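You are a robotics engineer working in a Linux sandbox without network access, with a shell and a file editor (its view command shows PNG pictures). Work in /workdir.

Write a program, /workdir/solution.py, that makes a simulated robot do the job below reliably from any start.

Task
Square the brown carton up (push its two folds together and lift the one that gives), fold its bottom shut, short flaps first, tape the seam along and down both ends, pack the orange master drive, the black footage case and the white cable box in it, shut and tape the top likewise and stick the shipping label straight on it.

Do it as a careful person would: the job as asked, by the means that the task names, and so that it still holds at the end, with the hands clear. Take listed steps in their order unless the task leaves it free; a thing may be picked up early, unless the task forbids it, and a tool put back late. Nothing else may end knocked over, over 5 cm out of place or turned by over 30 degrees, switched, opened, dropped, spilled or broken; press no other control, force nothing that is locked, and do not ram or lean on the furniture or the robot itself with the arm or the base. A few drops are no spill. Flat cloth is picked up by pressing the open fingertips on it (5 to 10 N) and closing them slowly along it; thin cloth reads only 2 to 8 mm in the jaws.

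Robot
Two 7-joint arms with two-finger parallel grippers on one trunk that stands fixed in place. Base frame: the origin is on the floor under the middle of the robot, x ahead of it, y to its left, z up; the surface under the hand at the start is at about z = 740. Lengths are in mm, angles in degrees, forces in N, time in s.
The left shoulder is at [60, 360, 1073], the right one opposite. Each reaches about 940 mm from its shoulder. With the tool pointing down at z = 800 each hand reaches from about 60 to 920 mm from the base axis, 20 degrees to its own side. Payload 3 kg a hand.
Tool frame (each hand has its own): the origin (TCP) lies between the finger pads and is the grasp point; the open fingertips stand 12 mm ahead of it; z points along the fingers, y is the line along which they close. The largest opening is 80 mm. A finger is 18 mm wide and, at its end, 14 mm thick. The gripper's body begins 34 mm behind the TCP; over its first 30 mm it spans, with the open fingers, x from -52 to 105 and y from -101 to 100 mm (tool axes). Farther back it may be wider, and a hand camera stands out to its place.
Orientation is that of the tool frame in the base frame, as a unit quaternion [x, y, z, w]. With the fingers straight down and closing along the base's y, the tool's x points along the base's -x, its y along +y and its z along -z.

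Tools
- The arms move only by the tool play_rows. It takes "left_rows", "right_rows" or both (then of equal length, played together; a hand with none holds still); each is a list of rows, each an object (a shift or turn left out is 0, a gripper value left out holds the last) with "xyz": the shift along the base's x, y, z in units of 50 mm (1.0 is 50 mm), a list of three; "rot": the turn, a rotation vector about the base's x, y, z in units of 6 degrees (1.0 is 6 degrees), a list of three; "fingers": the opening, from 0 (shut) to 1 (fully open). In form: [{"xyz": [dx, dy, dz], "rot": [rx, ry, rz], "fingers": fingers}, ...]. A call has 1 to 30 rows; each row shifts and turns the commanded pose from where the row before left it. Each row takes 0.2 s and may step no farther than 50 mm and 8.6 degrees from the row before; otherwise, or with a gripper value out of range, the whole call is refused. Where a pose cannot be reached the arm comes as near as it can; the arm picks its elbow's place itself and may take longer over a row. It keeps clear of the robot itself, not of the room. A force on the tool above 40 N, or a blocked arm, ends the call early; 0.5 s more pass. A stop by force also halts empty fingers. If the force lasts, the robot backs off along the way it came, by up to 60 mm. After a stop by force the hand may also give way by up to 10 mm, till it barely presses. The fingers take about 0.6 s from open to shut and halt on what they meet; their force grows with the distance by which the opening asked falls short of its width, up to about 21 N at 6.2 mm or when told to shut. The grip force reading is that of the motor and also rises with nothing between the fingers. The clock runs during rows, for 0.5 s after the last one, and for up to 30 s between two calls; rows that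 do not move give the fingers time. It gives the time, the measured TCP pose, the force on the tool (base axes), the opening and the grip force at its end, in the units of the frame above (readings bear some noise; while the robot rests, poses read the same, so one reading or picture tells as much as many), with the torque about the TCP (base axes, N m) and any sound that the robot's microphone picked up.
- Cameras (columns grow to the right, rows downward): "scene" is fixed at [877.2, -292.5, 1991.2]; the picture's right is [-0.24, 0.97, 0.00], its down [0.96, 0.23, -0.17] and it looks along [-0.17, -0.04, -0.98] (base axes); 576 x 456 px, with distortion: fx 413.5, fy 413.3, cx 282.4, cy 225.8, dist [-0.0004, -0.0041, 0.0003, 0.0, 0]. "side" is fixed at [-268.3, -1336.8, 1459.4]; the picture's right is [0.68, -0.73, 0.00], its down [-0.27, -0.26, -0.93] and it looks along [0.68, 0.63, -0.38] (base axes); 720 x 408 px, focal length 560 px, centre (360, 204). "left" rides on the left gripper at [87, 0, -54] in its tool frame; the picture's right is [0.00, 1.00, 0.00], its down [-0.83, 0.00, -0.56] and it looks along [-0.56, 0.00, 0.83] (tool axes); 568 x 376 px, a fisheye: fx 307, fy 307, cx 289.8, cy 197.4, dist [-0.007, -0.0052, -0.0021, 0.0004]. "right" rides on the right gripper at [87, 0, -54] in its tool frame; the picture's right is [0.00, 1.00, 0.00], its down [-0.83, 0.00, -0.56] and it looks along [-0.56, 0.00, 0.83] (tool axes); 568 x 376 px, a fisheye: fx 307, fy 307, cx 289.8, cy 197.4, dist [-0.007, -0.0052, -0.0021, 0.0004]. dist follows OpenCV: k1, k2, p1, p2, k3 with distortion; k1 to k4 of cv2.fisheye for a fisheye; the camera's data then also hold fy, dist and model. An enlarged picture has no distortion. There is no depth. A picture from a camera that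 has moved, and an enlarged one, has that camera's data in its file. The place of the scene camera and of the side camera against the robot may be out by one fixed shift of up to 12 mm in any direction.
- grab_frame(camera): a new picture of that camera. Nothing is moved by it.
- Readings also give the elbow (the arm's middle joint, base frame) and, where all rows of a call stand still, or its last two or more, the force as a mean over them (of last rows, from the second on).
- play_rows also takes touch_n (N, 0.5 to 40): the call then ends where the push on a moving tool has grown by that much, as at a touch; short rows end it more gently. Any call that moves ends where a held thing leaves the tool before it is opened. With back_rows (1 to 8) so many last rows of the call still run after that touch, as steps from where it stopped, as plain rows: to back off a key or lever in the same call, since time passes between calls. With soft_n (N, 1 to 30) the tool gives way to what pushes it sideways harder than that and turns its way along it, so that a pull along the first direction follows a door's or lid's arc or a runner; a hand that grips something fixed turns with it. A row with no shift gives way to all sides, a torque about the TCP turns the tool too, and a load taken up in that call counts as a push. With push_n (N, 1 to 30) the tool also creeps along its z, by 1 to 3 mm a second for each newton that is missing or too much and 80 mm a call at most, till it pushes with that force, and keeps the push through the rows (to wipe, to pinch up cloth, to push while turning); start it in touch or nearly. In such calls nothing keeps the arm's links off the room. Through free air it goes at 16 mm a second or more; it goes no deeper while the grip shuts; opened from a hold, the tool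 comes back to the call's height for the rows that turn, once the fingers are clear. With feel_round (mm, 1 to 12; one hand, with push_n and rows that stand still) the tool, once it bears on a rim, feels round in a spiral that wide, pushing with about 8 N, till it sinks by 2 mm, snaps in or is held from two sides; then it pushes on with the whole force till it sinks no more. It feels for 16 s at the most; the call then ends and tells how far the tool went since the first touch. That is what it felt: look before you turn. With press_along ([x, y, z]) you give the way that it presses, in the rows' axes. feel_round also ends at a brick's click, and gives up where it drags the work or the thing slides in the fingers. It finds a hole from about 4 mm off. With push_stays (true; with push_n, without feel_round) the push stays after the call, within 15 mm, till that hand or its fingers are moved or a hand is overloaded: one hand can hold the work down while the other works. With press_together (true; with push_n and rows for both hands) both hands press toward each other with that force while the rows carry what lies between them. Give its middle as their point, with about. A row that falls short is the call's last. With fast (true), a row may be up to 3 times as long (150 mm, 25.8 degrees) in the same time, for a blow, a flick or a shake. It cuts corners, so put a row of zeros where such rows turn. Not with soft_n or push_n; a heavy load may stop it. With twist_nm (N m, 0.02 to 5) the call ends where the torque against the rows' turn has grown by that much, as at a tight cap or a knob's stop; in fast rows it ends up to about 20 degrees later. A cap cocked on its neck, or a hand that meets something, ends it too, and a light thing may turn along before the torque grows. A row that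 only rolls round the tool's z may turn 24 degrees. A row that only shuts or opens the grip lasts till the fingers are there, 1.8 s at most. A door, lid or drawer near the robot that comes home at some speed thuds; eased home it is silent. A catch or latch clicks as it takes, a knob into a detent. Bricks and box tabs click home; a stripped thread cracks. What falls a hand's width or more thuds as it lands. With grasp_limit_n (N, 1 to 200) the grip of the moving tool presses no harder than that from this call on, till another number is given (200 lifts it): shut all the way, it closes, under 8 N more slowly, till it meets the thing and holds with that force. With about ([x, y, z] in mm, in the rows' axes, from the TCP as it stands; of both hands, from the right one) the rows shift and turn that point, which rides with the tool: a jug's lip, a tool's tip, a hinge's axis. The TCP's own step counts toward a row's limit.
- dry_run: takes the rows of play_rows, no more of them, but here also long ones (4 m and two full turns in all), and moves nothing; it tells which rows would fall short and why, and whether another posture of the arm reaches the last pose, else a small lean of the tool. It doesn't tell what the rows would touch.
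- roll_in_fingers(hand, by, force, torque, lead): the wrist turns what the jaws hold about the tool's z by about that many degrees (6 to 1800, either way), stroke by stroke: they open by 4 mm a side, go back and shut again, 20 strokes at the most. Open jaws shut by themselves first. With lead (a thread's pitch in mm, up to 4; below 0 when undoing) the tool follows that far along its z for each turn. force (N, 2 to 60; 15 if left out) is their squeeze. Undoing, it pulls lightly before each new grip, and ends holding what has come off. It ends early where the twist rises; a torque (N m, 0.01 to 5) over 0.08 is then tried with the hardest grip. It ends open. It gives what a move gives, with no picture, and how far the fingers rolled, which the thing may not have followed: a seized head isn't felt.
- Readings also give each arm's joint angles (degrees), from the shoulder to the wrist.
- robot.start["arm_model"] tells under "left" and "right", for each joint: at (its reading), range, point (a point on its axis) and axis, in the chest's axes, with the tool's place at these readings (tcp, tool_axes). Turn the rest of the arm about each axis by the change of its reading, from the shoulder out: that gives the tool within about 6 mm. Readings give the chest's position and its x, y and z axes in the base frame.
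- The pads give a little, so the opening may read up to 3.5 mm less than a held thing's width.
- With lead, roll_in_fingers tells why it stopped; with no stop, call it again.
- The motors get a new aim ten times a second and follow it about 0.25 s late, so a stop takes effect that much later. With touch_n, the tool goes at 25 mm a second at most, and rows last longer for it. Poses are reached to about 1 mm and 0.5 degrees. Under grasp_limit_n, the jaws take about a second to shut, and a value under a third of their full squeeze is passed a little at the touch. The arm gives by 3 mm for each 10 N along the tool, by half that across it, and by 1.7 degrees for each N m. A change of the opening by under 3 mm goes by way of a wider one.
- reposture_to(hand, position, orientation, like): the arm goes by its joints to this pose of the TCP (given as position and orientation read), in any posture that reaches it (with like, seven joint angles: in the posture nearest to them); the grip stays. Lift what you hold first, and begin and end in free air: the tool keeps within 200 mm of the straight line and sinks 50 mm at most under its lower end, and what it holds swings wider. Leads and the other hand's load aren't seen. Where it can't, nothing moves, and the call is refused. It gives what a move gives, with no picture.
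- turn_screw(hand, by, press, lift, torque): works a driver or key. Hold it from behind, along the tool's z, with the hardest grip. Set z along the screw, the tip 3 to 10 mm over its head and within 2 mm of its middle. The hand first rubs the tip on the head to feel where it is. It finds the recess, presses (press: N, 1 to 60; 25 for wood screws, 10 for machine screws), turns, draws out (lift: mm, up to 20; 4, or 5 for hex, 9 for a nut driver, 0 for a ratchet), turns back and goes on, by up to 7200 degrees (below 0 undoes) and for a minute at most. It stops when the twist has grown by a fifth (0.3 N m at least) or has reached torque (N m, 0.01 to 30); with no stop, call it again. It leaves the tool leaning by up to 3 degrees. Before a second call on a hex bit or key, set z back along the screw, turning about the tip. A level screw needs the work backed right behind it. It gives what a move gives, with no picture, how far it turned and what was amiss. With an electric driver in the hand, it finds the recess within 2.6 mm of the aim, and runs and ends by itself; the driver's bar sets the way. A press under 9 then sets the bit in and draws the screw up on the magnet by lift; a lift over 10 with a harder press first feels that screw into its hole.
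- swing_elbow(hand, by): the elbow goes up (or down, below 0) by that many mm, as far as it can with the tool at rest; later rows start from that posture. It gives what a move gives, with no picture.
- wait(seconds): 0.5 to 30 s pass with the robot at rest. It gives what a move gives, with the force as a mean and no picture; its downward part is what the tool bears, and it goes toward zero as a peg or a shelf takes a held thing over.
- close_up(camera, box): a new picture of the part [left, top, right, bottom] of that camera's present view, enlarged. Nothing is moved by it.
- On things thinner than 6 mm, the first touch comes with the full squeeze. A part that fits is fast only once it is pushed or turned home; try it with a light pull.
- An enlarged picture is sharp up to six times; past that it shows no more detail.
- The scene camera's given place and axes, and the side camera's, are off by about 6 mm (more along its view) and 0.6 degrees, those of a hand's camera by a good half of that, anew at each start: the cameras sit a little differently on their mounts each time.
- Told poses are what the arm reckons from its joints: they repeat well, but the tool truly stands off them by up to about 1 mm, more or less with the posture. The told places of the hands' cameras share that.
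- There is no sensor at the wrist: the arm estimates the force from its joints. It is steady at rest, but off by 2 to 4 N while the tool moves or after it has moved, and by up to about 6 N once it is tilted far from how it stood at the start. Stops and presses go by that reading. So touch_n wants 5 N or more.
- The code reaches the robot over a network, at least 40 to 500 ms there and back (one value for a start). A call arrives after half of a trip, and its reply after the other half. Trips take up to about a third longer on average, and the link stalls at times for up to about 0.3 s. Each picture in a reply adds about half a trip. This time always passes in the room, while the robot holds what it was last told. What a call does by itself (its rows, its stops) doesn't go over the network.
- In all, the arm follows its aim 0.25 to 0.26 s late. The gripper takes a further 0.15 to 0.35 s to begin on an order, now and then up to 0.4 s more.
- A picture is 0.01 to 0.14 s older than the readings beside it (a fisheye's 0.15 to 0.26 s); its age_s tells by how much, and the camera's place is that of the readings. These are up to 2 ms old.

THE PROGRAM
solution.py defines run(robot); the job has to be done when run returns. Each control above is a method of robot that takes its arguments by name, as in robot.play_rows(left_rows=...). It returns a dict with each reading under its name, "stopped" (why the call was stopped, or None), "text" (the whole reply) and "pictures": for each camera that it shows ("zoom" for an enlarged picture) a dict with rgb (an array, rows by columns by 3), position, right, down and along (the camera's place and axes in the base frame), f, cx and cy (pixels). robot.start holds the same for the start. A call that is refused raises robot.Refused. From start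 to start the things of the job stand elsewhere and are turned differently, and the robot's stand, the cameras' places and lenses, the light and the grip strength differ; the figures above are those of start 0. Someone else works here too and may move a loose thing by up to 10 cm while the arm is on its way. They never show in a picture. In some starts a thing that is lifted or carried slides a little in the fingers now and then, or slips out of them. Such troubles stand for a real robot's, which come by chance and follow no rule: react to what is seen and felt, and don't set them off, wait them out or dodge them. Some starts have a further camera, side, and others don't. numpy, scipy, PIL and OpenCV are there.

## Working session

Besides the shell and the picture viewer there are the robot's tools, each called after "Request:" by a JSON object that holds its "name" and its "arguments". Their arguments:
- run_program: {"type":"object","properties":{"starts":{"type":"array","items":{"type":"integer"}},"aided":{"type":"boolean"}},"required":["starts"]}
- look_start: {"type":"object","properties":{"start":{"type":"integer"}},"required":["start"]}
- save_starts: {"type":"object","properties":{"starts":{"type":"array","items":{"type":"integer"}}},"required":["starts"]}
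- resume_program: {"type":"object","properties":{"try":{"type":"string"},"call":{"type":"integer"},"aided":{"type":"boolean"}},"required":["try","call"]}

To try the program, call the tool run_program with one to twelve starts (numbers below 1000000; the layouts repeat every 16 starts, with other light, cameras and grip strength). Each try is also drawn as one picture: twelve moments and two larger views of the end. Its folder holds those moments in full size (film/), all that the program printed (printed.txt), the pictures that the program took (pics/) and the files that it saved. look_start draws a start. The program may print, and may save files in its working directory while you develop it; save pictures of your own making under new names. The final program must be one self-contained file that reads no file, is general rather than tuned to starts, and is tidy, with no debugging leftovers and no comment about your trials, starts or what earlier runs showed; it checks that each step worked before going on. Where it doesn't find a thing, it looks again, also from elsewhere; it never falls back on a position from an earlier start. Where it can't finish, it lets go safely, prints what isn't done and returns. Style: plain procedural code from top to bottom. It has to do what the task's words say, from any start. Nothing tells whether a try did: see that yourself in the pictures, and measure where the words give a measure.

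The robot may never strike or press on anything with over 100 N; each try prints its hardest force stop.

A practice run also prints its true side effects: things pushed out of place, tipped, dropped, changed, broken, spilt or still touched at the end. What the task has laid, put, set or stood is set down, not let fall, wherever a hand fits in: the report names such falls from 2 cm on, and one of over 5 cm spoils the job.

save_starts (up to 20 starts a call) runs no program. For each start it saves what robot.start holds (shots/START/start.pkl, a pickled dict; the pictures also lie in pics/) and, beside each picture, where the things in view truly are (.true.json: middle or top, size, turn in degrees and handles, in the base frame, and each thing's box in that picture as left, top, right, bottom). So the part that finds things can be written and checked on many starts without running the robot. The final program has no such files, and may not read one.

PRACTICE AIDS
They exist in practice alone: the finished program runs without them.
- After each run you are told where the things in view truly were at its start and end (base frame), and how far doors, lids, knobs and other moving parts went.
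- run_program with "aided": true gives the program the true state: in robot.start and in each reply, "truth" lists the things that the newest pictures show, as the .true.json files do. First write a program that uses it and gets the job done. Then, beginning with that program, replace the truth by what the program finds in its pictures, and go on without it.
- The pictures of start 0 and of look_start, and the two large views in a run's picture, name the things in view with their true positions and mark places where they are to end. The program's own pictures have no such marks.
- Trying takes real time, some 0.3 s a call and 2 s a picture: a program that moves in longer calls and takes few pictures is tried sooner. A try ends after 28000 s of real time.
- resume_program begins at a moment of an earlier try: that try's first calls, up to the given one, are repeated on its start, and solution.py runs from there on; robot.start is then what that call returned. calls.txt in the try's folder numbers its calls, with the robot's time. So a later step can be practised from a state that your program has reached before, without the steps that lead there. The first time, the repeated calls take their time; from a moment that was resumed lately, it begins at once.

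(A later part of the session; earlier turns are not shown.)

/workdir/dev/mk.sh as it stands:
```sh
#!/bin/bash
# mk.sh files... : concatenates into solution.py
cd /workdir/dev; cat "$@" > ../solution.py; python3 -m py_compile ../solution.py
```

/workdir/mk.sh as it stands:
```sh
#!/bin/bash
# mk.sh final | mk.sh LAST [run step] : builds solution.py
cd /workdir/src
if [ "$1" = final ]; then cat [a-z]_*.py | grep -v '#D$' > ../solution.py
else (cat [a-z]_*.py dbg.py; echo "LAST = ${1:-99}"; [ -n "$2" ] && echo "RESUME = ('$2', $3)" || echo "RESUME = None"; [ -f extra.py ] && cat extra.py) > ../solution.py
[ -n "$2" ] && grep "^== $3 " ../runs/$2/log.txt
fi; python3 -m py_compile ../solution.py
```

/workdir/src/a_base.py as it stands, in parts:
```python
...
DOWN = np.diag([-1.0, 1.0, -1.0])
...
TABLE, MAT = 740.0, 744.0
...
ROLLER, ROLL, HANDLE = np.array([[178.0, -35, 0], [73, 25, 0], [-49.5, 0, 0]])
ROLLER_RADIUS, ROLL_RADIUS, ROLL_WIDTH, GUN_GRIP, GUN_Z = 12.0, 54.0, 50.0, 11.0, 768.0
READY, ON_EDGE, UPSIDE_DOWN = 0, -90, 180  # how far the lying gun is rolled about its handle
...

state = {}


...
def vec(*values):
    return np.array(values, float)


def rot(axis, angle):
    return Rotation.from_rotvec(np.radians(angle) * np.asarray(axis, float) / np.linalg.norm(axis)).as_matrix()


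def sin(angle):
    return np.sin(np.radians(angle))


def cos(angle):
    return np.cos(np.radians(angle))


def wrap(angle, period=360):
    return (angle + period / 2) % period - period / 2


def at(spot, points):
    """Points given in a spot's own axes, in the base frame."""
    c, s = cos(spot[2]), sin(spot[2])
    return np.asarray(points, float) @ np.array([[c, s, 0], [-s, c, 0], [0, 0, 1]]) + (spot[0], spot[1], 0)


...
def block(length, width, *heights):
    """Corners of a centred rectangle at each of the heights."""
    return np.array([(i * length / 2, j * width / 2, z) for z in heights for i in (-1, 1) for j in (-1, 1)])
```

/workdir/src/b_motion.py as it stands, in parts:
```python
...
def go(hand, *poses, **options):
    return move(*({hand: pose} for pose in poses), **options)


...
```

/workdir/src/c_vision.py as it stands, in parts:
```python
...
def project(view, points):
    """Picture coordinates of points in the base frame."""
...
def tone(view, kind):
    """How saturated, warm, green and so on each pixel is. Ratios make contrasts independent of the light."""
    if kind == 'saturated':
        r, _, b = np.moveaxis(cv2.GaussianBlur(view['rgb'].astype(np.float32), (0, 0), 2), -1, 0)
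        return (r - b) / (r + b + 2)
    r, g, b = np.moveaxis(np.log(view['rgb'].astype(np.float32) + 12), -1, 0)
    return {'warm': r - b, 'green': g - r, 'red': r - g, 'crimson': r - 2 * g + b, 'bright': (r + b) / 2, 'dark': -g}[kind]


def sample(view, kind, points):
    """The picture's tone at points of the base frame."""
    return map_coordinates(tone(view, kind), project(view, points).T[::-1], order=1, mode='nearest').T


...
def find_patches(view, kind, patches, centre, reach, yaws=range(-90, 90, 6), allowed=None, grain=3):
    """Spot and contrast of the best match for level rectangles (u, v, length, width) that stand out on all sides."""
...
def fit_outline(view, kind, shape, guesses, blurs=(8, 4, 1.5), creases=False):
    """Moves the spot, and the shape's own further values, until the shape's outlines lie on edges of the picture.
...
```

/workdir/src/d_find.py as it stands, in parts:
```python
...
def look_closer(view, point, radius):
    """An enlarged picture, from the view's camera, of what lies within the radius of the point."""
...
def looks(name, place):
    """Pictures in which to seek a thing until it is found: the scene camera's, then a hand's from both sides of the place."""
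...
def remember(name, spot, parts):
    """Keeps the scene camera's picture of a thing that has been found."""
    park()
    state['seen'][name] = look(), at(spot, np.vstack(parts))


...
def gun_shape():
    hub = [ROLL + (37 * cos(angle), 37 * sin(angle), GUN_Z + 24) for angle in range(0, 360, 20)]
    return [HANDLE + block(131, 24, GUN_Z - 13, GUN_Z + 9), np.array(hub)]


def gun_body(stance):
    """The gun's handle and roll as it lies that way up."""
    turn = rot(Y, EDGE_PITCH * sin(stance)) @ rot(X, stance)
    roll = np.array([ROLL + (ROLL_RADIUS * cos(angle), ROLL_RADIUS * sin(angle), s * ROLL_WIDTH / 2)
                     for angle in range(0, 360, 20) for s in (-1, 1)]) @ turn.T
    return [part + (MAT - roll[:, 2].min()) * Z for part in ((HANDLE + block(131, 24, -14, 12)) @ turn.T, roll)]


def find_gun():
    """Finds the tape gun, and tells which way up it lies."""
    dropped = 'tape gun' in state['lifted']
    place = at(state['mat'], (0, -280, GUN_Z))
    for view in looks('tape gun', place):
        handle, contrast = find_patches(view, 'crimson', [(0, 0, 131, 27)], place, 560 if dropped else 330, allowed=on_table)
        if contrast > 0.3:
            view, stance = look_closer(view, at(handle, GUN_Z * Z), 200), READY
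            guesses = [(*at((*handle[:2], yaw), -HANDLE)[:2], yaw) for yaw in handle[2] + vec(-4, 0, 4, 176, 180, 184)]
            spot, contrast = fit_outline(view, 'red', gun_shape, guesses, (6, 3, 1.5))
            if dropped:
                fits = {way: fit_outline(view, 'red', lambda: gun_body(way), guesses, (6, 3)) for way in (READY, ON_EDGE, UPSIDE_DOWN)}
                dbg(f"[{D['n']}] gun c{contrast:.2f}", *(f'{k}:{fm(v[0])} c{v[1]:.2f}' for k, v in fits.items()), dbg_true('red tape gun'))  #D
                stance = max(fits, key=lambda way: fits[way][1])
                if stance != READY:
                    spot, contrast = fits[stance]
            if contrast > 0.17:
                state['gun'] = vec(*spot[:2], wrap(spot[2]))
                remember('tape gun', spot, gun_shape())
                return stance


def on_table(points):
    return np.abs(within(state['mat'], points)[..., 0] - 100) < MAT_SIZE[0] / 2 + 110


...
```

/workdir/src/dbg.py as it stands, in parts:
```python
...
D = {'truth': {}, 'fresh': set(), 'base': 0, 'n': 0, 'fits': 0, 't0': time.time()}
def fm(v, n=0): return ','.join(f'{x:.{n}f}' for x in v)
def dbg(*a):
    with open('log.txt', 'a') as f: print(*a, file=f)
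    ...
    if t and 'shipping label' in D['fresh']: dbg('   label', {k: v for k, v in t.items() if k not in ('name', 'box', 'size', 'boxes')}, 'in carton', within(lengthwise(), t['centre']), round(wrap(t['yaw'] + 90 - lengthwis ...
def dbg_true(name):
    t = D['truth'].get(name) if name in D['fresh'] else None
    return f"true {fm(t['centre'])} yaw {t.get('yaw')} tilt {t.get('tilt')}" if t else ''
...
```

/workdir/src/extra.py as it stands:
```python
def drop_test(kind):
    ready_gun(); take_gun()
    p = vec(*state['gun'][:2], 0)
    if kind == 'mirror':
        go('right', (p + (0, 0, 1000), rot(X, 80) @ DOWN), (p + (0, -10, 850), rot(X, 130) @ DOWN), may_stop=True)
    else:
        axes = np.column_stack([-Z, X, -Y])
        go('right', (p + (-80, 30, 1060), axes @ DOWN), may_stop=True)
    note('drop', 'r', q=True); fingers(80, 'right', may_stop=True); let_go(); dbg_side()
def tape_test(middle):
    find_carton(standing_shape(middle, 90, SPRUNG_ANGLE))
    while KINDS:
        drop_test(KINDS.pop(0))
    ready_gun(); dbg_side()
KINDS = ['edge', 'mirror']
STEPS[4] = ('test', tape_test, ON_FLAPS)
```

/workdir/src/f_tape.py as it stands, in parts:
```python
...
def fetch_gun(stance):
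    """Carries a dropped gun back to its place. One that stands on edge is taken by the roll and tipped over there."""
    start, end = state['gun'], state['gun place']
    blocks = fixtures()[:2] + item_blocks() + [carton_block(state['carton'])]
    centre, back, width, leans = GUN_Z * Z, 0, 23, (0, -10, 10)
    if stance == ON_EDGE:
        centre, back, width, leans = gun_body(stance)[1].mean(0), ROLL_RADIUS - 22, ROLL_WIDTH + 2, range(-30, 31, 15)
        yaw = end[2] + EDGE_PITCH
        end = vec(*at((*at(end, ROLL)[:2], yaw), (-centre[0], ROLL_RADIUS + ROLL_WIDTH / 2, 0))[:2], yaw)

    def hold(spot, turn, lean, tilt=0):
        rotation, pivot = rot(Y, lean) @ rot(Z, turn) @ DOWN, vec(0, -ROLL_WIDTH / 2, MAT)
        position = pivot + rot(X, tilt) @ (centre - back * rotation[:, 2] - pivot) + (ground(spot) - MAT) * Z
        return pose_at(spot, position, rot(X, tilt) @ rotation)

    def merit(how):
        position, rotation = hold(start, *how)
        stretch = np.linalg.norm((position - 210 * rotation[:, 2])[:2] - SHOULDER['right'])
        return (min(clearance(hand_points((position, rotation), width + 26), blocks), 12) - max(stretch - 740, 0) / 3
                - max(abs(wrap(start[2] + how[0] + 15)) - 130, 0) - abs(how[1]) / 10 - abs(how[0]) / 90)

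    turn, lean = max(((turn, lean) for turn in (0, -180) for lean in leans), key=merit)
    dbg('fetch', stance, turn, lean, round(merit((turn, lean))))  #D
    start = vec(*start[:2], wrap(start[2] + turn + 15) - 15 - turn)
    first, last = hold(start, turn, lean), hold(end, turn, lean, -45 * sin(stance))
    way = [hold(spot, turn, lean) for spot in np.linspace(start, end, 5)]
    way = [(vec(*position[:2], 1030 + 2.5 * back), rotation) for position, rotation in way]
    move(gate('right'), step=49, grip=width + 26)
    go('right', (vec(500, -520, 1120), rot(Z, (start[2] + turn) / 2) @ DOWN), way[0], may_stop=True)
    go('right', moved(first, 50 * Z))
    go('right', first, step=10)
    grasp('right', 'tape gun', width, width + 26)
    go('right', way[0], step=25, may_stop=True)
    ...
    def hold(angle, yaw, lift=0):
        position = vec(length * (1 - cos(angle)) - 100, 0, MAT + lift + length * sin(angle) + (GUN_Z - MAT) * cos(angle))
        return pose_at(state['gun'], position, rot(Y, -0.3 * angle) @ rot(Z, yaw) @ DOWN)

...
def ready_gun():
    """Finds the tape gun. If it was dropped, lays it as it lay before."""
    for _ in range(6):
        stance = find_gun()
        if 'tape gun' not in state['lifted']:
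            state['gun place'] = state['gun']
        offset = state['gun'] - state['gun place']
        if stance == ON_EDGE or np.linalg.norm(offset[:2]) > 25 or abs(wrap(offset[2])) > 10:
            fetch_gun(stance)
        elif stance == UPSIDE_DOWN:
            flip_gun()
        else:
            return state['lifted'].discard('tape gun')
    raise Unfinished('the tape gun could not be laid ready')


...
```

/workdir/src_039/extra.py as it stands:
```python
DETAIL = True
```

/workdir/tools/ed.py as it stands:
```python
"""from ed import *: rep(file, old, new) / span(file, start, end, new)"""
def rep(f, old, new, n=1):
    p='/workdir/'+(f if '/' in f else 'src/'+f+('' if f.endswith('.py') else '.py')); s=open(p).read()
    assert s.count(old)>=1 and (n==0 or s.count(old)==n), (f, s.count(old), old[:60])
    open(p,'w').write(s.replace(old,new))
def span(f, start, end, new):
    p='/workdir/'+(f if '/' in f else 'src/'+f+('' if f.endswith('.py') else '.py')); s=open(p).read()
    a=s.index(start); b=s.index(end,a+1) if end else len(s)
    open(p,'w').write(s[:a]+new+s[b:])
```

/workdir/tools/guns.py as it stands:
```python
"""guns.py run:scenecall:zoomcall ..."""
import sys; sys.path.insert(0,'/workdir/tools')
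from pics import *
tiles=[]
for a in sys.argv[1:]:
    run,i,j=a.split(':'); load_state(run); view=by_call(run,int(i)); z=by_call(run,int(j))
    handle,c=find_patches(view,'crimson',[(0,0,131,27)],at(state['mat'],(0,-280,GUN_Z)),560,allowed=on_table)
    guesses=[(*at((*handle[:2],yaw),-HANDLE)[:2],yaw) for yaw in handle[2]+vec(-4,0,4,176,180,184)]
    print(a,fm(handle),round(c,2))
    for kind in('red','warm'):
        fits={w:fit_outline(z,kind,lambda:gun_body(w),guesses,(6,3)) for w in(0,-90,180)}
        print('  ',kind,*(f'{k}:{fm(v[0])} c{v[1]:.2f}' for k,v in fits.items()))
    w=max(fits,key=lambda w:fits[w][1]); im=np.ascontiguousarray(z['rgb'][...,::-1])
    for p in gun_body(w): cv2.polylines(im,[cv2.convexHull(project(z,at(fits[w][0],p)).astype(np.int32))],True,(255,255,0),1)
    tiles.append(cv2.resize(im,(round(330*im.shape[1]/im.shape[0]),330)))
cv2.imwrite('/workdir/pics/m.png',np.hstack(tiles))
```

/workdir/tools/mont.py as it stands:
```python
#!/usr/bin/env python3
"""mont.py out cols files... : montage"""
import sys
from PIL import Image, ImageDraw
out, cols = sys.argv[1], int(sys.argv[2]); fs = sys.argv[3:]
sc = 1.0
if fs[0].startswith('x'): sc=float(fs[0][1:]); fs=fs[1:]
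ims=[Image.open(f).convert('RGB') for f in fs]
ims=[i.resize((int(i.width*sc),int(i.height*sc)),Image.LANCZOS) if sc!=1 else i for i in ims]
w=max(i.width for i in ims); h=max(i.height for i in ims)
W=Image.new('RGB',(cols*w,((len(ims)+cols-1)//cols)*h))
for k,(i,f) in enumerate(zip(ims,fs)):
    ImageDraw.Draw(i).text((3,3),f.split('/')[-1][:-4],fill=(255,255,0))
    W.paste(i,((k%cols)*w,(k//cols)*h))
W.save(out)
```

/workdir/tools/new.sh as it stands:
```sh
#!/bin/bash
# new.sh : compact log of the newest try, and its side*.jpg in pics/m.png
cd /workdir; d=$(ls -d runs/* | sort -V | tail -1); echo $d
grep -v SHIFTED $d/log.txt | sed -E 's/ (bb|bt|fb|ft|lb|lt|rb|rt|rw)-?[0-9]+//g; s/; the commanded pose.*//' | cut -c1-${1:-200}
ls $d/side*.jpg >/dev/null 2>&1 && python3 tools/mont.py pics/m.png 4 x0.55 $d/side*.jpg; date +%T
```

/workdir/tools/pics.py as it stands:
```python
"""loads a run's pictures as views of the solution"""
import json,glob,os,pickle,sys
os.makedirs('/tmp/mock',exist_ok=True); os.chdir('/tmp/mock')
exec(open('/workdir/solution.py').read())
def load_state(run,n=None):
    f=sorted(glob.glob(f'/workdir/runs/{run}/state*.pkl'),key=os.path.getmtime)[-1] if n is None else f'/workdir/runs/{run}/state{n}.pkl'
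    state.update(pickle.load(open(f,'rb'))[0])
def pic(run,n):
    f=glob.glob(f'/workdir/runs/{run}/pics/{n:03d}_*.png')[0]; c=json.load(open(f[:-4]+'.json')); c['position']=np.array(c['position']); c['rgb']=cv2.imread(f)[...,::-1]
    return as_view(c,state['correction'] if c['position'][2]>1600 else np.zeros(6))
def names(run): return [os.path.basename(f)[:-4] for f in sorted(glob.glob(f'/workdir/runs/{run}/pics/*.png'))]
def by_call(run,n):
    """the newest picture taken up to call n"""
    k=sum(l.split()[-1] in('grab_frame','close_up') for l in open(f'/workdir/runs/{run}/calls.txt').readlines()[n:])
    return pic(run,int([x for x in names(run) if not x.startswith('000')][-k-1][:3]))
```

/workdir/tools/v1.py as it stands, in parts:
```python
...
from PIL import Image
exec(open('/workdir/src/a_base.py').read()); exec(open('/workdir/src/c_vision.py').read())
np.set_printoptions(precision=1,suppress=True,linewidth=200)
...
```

View /workdir/pics/m.png

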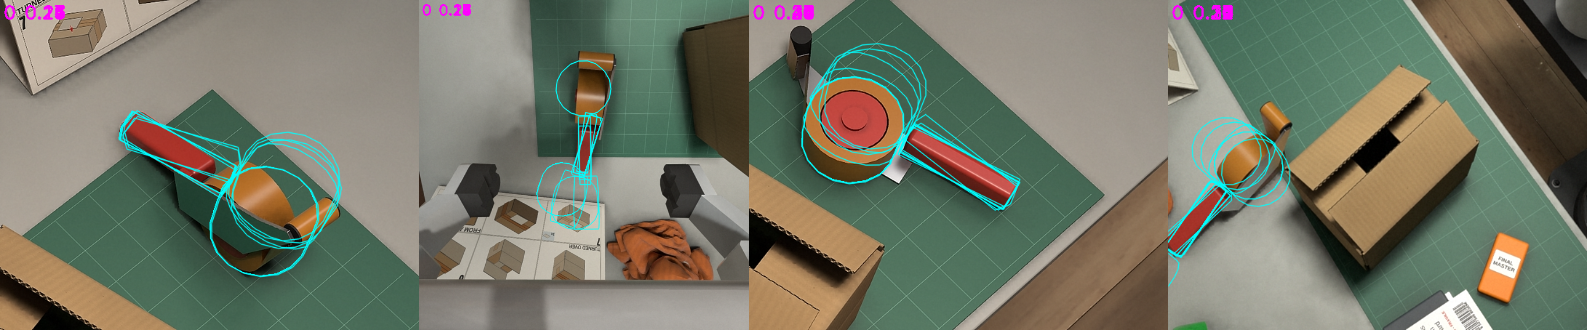

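```bash
cd /workdir && PYTHONPATH=tools:$PYTHONPATH python3 - <<'EOF'
from ed import *
span('a_base',"READY, ON_EDGE,","\nstate = {}","""# The ways that it can lie: how far it is rolled about its handle, and how steeply the handle then rises.
READY, ON_ROLL, ON_ROLLER, UPSIDE_DOWN = STANCES = (0, 0), (-90, 21), (90, 7), (180, 0)
""")
rep('c_vision',"'crimson': r - 2 * g + b,","'crimson': r - 2 * g + b, 'yellow': g - b,\n           ")
span('d_find','def gun_body','def on_table','''def gun_points(stance, points):
    """Where points of the gun are, in its spot's axes, as it lies that way."""
    turn = rot(Y, -stance[1]) @ rot(X, stance[0])
    return np.asarray(points) @ turn.T + (MAT + 12 + 115 * sin(stance[1]) if stance[1] else GUN_Z) * Z


def fit_dropped_gun(view, guesses):
    """Fits the handle for each way that the gun may lie. Gives the stance and spot that have tape where the roll would be."""
    fits = []
    for stance in STANCES:
        handle = gun_points(stance, HANDLE + block(131, 24, -14, 11))
        if stance[1]:
            tape = [(ROLL_RADIUS * cos(stance[0] + a), ROLL_RADIUS * sin(stance[0] + a), w) for a in range(-40, 41, 10) for w in (-16, 0, 16)]
        else:
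            tape = [(r * cos(a), r * sin(a), ROLL_WIDTH / 2 * cos(stance[0])) for a in range(40, 141, 10) for r in (44, 49)]
        for start in np.split(np.array(guesses), 2):
            spot = fit_outline(view, 'crimson', lambda: [handle], start, (8, 4, 1.5))[0]
            fits.append((sample(view, 'yellow', at(spot, gun_points(stance, ROLL + tape))).mean(), stance, spot))
    dbg(f"[{D['n']}] gun", *(f'{s[0]}:{fm(v)} c{c:.2f}' for c, s, v in sorted(fits, key=lambda f: -f[0])[:3]), dbg_true('red tape gun'))  #D
    return max(fits, key=lambda fit: fit[0])[1:]


def find_gun():
    """Finds the tape gun, and tells which way up it lies."""
    dropped = 'tape gun' in state['lifted']
    place = at(state['mat'], (0, -280, GUN_Z))
    for view in looks('tape gun', place):
        handle, contrast = find_patches(view, 'crimson', [(0, 0, 131, 27)], place, 560 if dropped else 330, allowed=on_table)
        dbg_low('handle', contrast, 0.6)  #D
        if contrast > 0.25:
            view = look_closer(view, at(handle, GUN_Z * Z), 200)
            guesses = [(*at((*handle[:2], yaw), -HANDLE)[:2], yaw) for yaw in handle[2] + vec(-4, 0, 4, 176, 180, 184)]
            stance, spot = fit_dropped_gun(view, guesses) if dropped else (READY, guesses)
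            if stance == READY:
                spot, contrast = fit_outline(view, 'red', gun_shape, spot, (6, 3, 1.5))
            if contrast > 0.17:
                state['gun'] = vec(*spot[:2], wrap(spot[2]))
                remember('tape gun', spot, gun_shape())
                return stance


''')
span('f_tape',"    if stance == ON_EDGE:\n        centre","    def hold(spot, turn","""    if stance[1]:
        centre, back, width, leans = gun_points(stance, ROLL), ROLL_RADIUS - 22, ROLL_WIDTH + 4, range(-30, 31, 15)
        roll, yaw = (ROLL, end[2] + 15) if stance == ON_ROLL else (-10 * X, end[2] + 180)
        end = vec(*at((*at(end, roll)[:2], yaw), (-centre[0], ROLL_RADIUS + 10, 0))[:2], yaw)

""")
rep('f_tape',"-45 * sin(stance))","45 * bool(stance[1]))")
rep('f_tape',"- max(abs(wrap(start[2] + how[0] + 15)) - 130, 0) - abs(how[1]) / 10 - abs(how[0]) / 90)",
 "- sum(max(abs(wrap(spot[2] + how[0] + 25)) - 140, 0) for spot in (start, end)) - abs(how[1]) / 10)")
rep('f_tape',"    start = vec(*start[:2], wrap(start[2] + turn + 15) - 15 - turn)\n","    start, end = (vec(*spot[:2], wrap(spot[2] + turn + 25) - 25 - turn) for spot in (start, end))\n")
rep('f_tape',"if stance == ON_EDGE or np","if stance[1] or np")
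rep('dbg',"def dbg_true(","def dbg_low(tag, value, usual):\n    if value < usual: dbg(f\"   [{D['n']}] LOW {tag} {value:.2f}\")\ndef dbg_true(")
s=open('tools/guns.py').read()
a=s.index("    for kind in"); b=s.index("    tiles.append")
s=s[:a]+"""    im=z['rgb'][...,::-1].copy(); w,spot=fit_dropped_gun(z,guesses)
    for p in (HANDLE+block(131,24,-14,11),[ROLL+(54*cos(a),54*sin(a),q) for a in range(0,360,20) for q in(-25,25)]): cv2.polylines(im,[cv2.convexHull(project(z,at(spot,gun_points(w,p))).astype(np.int32))],True,(255,255,0),1)
"""+s[b:]
s=s.replace("tiles=[]","import pics; pics.dbg=print; pics.dbg_fit=lambda *a:0\ntiles=[]")
open('tools/guns.py','w').write(s)
EOF
./mk.sh 4; python3 tools/guns.py 045_start31:133:134 045_start31:160:161 045_start31:179:180 040_start25:196:197 || rm pics/m.png
```

```text
045_start31:133:134 740,-595,12 0.42
[0] gun -90:693,-587,178 c0.64 180:686,-605,192 c0.30 90:709,-598,187 c0.28 
045_start31:160:161 733,-585,-12 0.34
[0] gun -90:685,-575,167 c0.45 0:677,-562,162 c0.38 90:706,-578,170 c0.33 
045_start31:179:180 536,-589,12 0.76
[0] gun 0:583,-577,16 c0.60 -90:573,-560,28 c0.35 90:583,-576,20 c0.33 
040_start25:196:197 886,-394,18 0.65
[0] gun -90:843,-399,190 c0.71 90:844,-406,196 c0.50 180:937,-376,19 c0.12 
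```

View /workdir/pics/m.png

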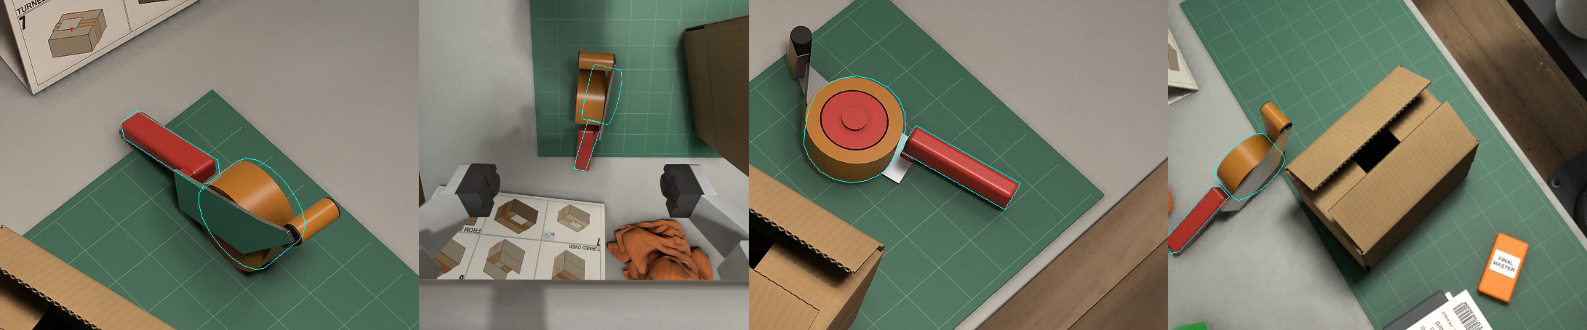

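```bash
cd /workdir && PYTHONPATH=tools:$PYTHONPATH python3 - <<'EOF'
from ed import *
rep('extra',"        axes = np.column_stack([-Z, X, -Y])\n        go('right', (p + (-80, 30, 1060), axes @ DOWN), may_stop=True)","        axes = np.column_stack([-Z, X, -Y])\n        go('right', (p + (-20, 30, 1060), axes @ DOWN), (p + (10, 30, 980), rot(Y, -kind) @ axes @ DOWN), may_stop=True)")
rep('extra',"['edge', 'mirror']","['mirror', 60]")
EOF
./mk.sh 4 041_start31 4
```

```text
== 4 tape the bottom [call 112] t=243.9 real=249
```

Request:
{"name": "resume_program", "arguments": {"try": "041_start31", "call": 112, "aided": true}}

```text
start 31: the program ran to its end; ended at 395 s after 75 calls; force stops 0; side effects: none; picture: runs/046_start31/film.png
truly, at the start (base frame, mm): brown carton middle [580.0, -135.0, 746.0], turned -90.0 degrees; orange master drive middle [473.0, 257.0, 755.0], turned 100.0 degrees; brown carton inside top [535.0, -135.0, 832.0], turned -90.0 degrees; black footage case middle [466.0, 38.0, 756.0], turned -88.0 degrees; white cable box middle [635.0, 266.0, 760.0], turned -126.0 degrees; shipping label middle [685.0, 90.0, 819.0], turned -90.0 degrees; brown carton back wall middle [580.0, -305.0, 756.0], turned to 178.0 degrees (shut 90.0, open 0.0); green packing mat middle [595.0, -220.0, 742.0], turned -90.0 degrees; brown carton back bottom flap middle [486.0, -305.0, 756.0], turned to 0.0 degrees (shut 90.0, open 0.0); brown carton right wall middle [580.0, -340.0, 749.0], turned to 2.0 degrees (shut 90.0, open 0.0); brown carton back top flap middle [674.0, -305.0, 756.0], turned to 0.0 degrees (shut 90.0, open 0.0); brown carton right bottom flap middle [490.0, -340.0, 749.0], turned to -0.0 degrees (shut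 90.0, open 0.0); brown carton left wall middle [580.0, -100.0, 753.0], turned to 2.0 degrees (shut 90.0, open 0.0); brown carton front bottom flap middle [486.0, -135.0, 746.0], turned to 0.0 degrees (shut 90.0, open 0.0); brown carton left bottom flap middle [490.0, -100.0, 753.0], turned to 0.0 degrees (shut 90.0, open 0.0); brown carton front top flap middle [674.0, -135.0, 746.0], turned to 0.0 degrees (shut 90.0, open 0.0)
truly, at the end (base frame, mm): brown carton middle [608.0, -357.0, 880.0], turned 14.0 degrees; orange master drive middle [473.0, 257.0, 755.0], turned 100.0 degrees; black footage case middle [466.0, 38.0, 756.0], turned -88.0 degrees; white cable box middle [635.0, 267.0, 760.0], turned -126.0 degrees; shipping label middle [685.0, 90.0, 819.0], turned -90.0 degrees
truly, parts that move: brown carton back wall turns from 90 (shut) to 0 (open) degrees: 178 at the start, 92.3 to 178 on the way, 92.3 at the end; brown carton back bottom flap turns from 90 (shut) to 0 (open) degrees: 0 at the start, 0 to 47.4 on the way, 47.4 at the end; brown carton right wall turns from 90 (shut) to 0 (open) degrees: 2 at the start, 2 to 2 on the way, 2 at the end; brown carton back top flap turns from 90 (shut) to 0 (open) degrees: 0 at the start, 0 to 1.4 on the way, 1.4 at the end; brown carton right bottom flap turns from 90 (shut) to 0 (open) degrees: -0 at the start, -0 to 91.4 on the way, 91.3 at the end; brown carton left wall turns from 90 (shut) to 0 (open) degrees: 2 at the start, 2 to 87.7 on the way, 87.7 at the end; brown carton front bottom flap turns from 90 (shut) to 0 (open) degrees: 0 at the start, 0 to 47.7 on the way, 47.7 at the end; brown carton left bottom flap turns from 90 (shut) to 0 (open) degrees: 0 at the start, 0 to 90.9 on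 the way, 90.9 at the end
```

```bash
cd /workdir && rm -f pics/m.png; tools/new.sh
```

```text
runs/046_start31
== 4 test [call 112] t=243.9 real=0
[113] carton 590.2,-273.5,14.1,1.8 c0.28 yaw 14.0 
[120] grasp |r 584,-590,768 F0,1,1 o22 
   [122] extra {'the right wrist leant on something, up to 41 N': '', 'hardest press of base, trunk or arm so far': '33 N'}
   [122] STOP stopped in row 18 (right hand): the arm was blocked (hand on something outside)
[122] drop |r 573,-605,906 F4,1,-3 o22 q-62,74,26,70,55,127,-38 
   [123] extra {'hardest press of base, trunk or arm so far': '33 N'}
   [124] extra {'hardest press of base, trunk or arm so far': '33 N'}
   [125] extra {'hardest press of base, trunk or arm so far': '33 N'}
   [126] extra {'hardest press of base, trunk or arm so far': '33 N'}
   [127] extra {'hardest press of base, trunk or arm so far': '33 N'}
   [128] extra {'hardest press of base, trunk or arm so far': '33 N'}
   [129] extra {'hardest press of base, trunk or arm so far': '33 N'}
   [130] extra {'hardest press of base, trunk or arm so far': '33 N'}
[134] gun 0:602,-546,-1 c0.67 -90:595,-527,12 c0.36 90:603,-545,4 c0.34 
fetch (0, 0) 0 0 12
   [135] extra {'hardest press of base, trunk or arm so far': '33 N'}
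   [136] extra {'hardest press of base, trunk or arm so far': '33 N'}
   [137] extra {'hardest press of base, trunk or arm so far': '33 N'}
   [138] extra {'hardest press of base, trunk or arm so far': '33 N'}
   [139] extra {'hardest press of base, trunk or arm so far': '33 N'}
[139] grasp |r 602,-545,768 F-0,0,0 o22 
   [140] extra {'hardest press of base, trunk or arm so far': '33 N'}
   [141] extra {'hardest press of base, trunk or arm so far': '33 N'}
   [142] extra {'hardest press of base, trunk or arm so far': '33 N'}
[142] set |r 570,-594,768 F-0,0,-2 o22 q-41,34,14,122,-19,25,-22 
   [143] extra {'hardest press of base, trunk or arm so far': '33 N'}
   [144] extra {'hardest press of base, trunk or arm so far': '33 N'}
   [145] extra {'hardest press of base, trunk or arm so far': '33 N'}
   [146] extra {'hardest press of base, trunk or arm so far': '33 N'}
   [147] extra {'hardest press of base, trunk or arm so far': '33 N'}
[149] gun 0:570,-599,11 c0.59 -90:560,-582,23 c0.34 90:570,-598,15 c0.33 
   [150] extra {'hardest press of base, trunk or arm so far': '33 N'}
   [152] extra {'hardest press of base, trunk or arm so far': '33 N'}
   [153] extra {'hardest press of base, trunk or arm so far': '33 N'}
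   [154] extra {'hardest press of base, trunk or arm so far': '33 N'}
   [155] extra {'hardest press of base, trunk or arm so far': '33 N'}
[155] grasp |r 584,-595,768 F-1,1,0 o22 
   [156] extra {'hardest press of base, trunk or arm so far': '33 N'}
   [157] extra {'hardest press of base, trunk or arm so far': '33 N'}
[157] drop |r 581,-569,980 F3,1,-1 o22 q-58,47,21,88,50,112,-15 
   [158] extra {'hardest press of base, trunk or arm so far': '33 N'}
   [159] extra {'hardest press of base, trunk or arm so far': '33 N'}
   [160] extra {'hardest press of base, trunk or arm so far': '33 N'}
   [161] extra {'hardest press of base, trunk or arm so far': '33 N'}
   [162] extra {'hardest press of base, trunk or arm so far': '33 N'}
   [163] extra {'hardest press of base, trunk or arm so far': '33 N'}
   [164] extra {'hardest press of base, trunk or arm so far': '33 N'}
   [165] extra {'hardest press of base, trunk or arm so far': '33 N'}
   [168] LOW handle 0.33
[169] gun -90:788,-588,181 c0.57 180:780,-609,197 c0.33 90:784,-605,192 c0.26 
fetch (-90, 21) -180 0 12
   [170] extra {'hardest press of base, trunk or arm so far': '33 N'}
   [171] extra {'hardest press of base, trunk or arm so far': '33 N'}
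   [172] extra {'hardest press of base, trunk or arm so far': '33 N'}
   [173] extra {'hardest press of base, trunk or arm so far': '33 N'}
   [174] extra {'hardest press of base, trunk or arm so far': '33 N'}
[174] grasp |r 712,-589,836 d1,0,5 F-1,2,8 o54 
   [175] extra {'hardest press of base, trunk or arm so far': '33 N'}
   [176] extra {'hardest press of base, trunk or arm so far': '33 N'}
   [177] extra {'hardest press of base, trunk or arm so far': '33 N'}
   [178] extra {'hardest press of base, trunk or arm so far': '33 N'}
[178] set |r 640,-560,824 F0,2,-3 o54 q9,74,-62,71,72,115,101 
   [179] extra {'hardest press of base, trunk or arm so far': '33 N'}
   [180] extra {'hardest press of base, trunk or arm so far': '33 N'}
   [181] extra {'hardest press of base, trunk or arm so far': '33 N'}
   [182] extra {'hardest press of base, trunk or arm so far': '33 N'}
   [183] extra {'hardest press of base, trunk or arm so far': '33 N'}
[185] gun 0:558,-595,9 c0.57 -90:549,-576,22 c0.33 90:558,-594,14 c0.32 
== 5 turn the carton over [call 187] t=393.3 real=159
22:08:02
```

View /workdir/pics/m.png

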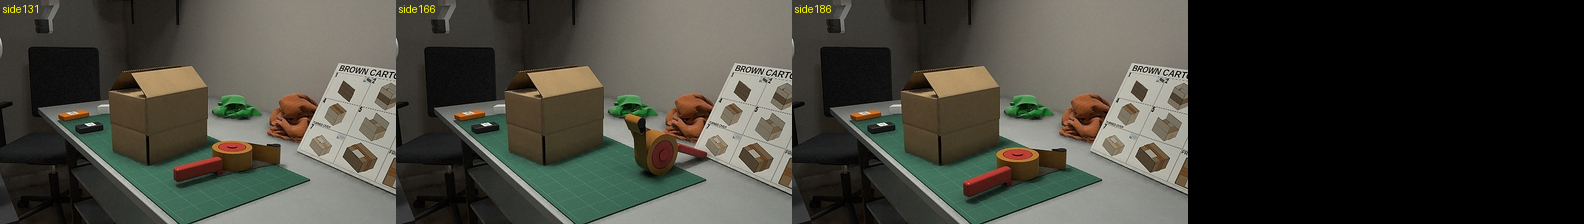

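```bash
cd /workdir && ls && ls src && wc -l src/*.py && cat mk.sh
```

```text
__pycache__
dev
mk.sh
pics
runs
shots
solution.py
src
src_034
src_039
src_041
start0
tools
a_base.py
b_motion.py
c_vision.py
d_find.py
dbg.py
e_carton.py
extra.py
f_tape.py
g_pack.py
h_label.py
z_run.py
   98 src/a_base.py
  158 src/b_motion.py
  172 src/c_vision.py
  313 src/d_find.py
  100 src/dbg.py
  286 src/e_carton.py
   16 src/extra.py
  210 src/f_tape.py
  172 src/g_pack.py
  103 src/h_label.py
   50 src/z_run.py
 1678 total
#!/bin/bash
# mk.sh final | mk.sh LAST [run step] : builds solution.py
cd /workdir/src
if [ "$1" = final ]; then cat [a-z]_*.py | grep -v '#D$' > ../solution.py
else (cat [a-z]_*.py dbg.py; echo "LAST = ${1:-99}"; [ -n "$2" ] && echo "RESUME = ('$2', $3)" || echo "RESUME = None"; [ -f extra.py ] && cat extra.py) > ../solution.py
[ -n "$2" ] && grep "^== $3 " ../runs/$2/log.txt
fi; python3 -m py_compile ../solution.py
```

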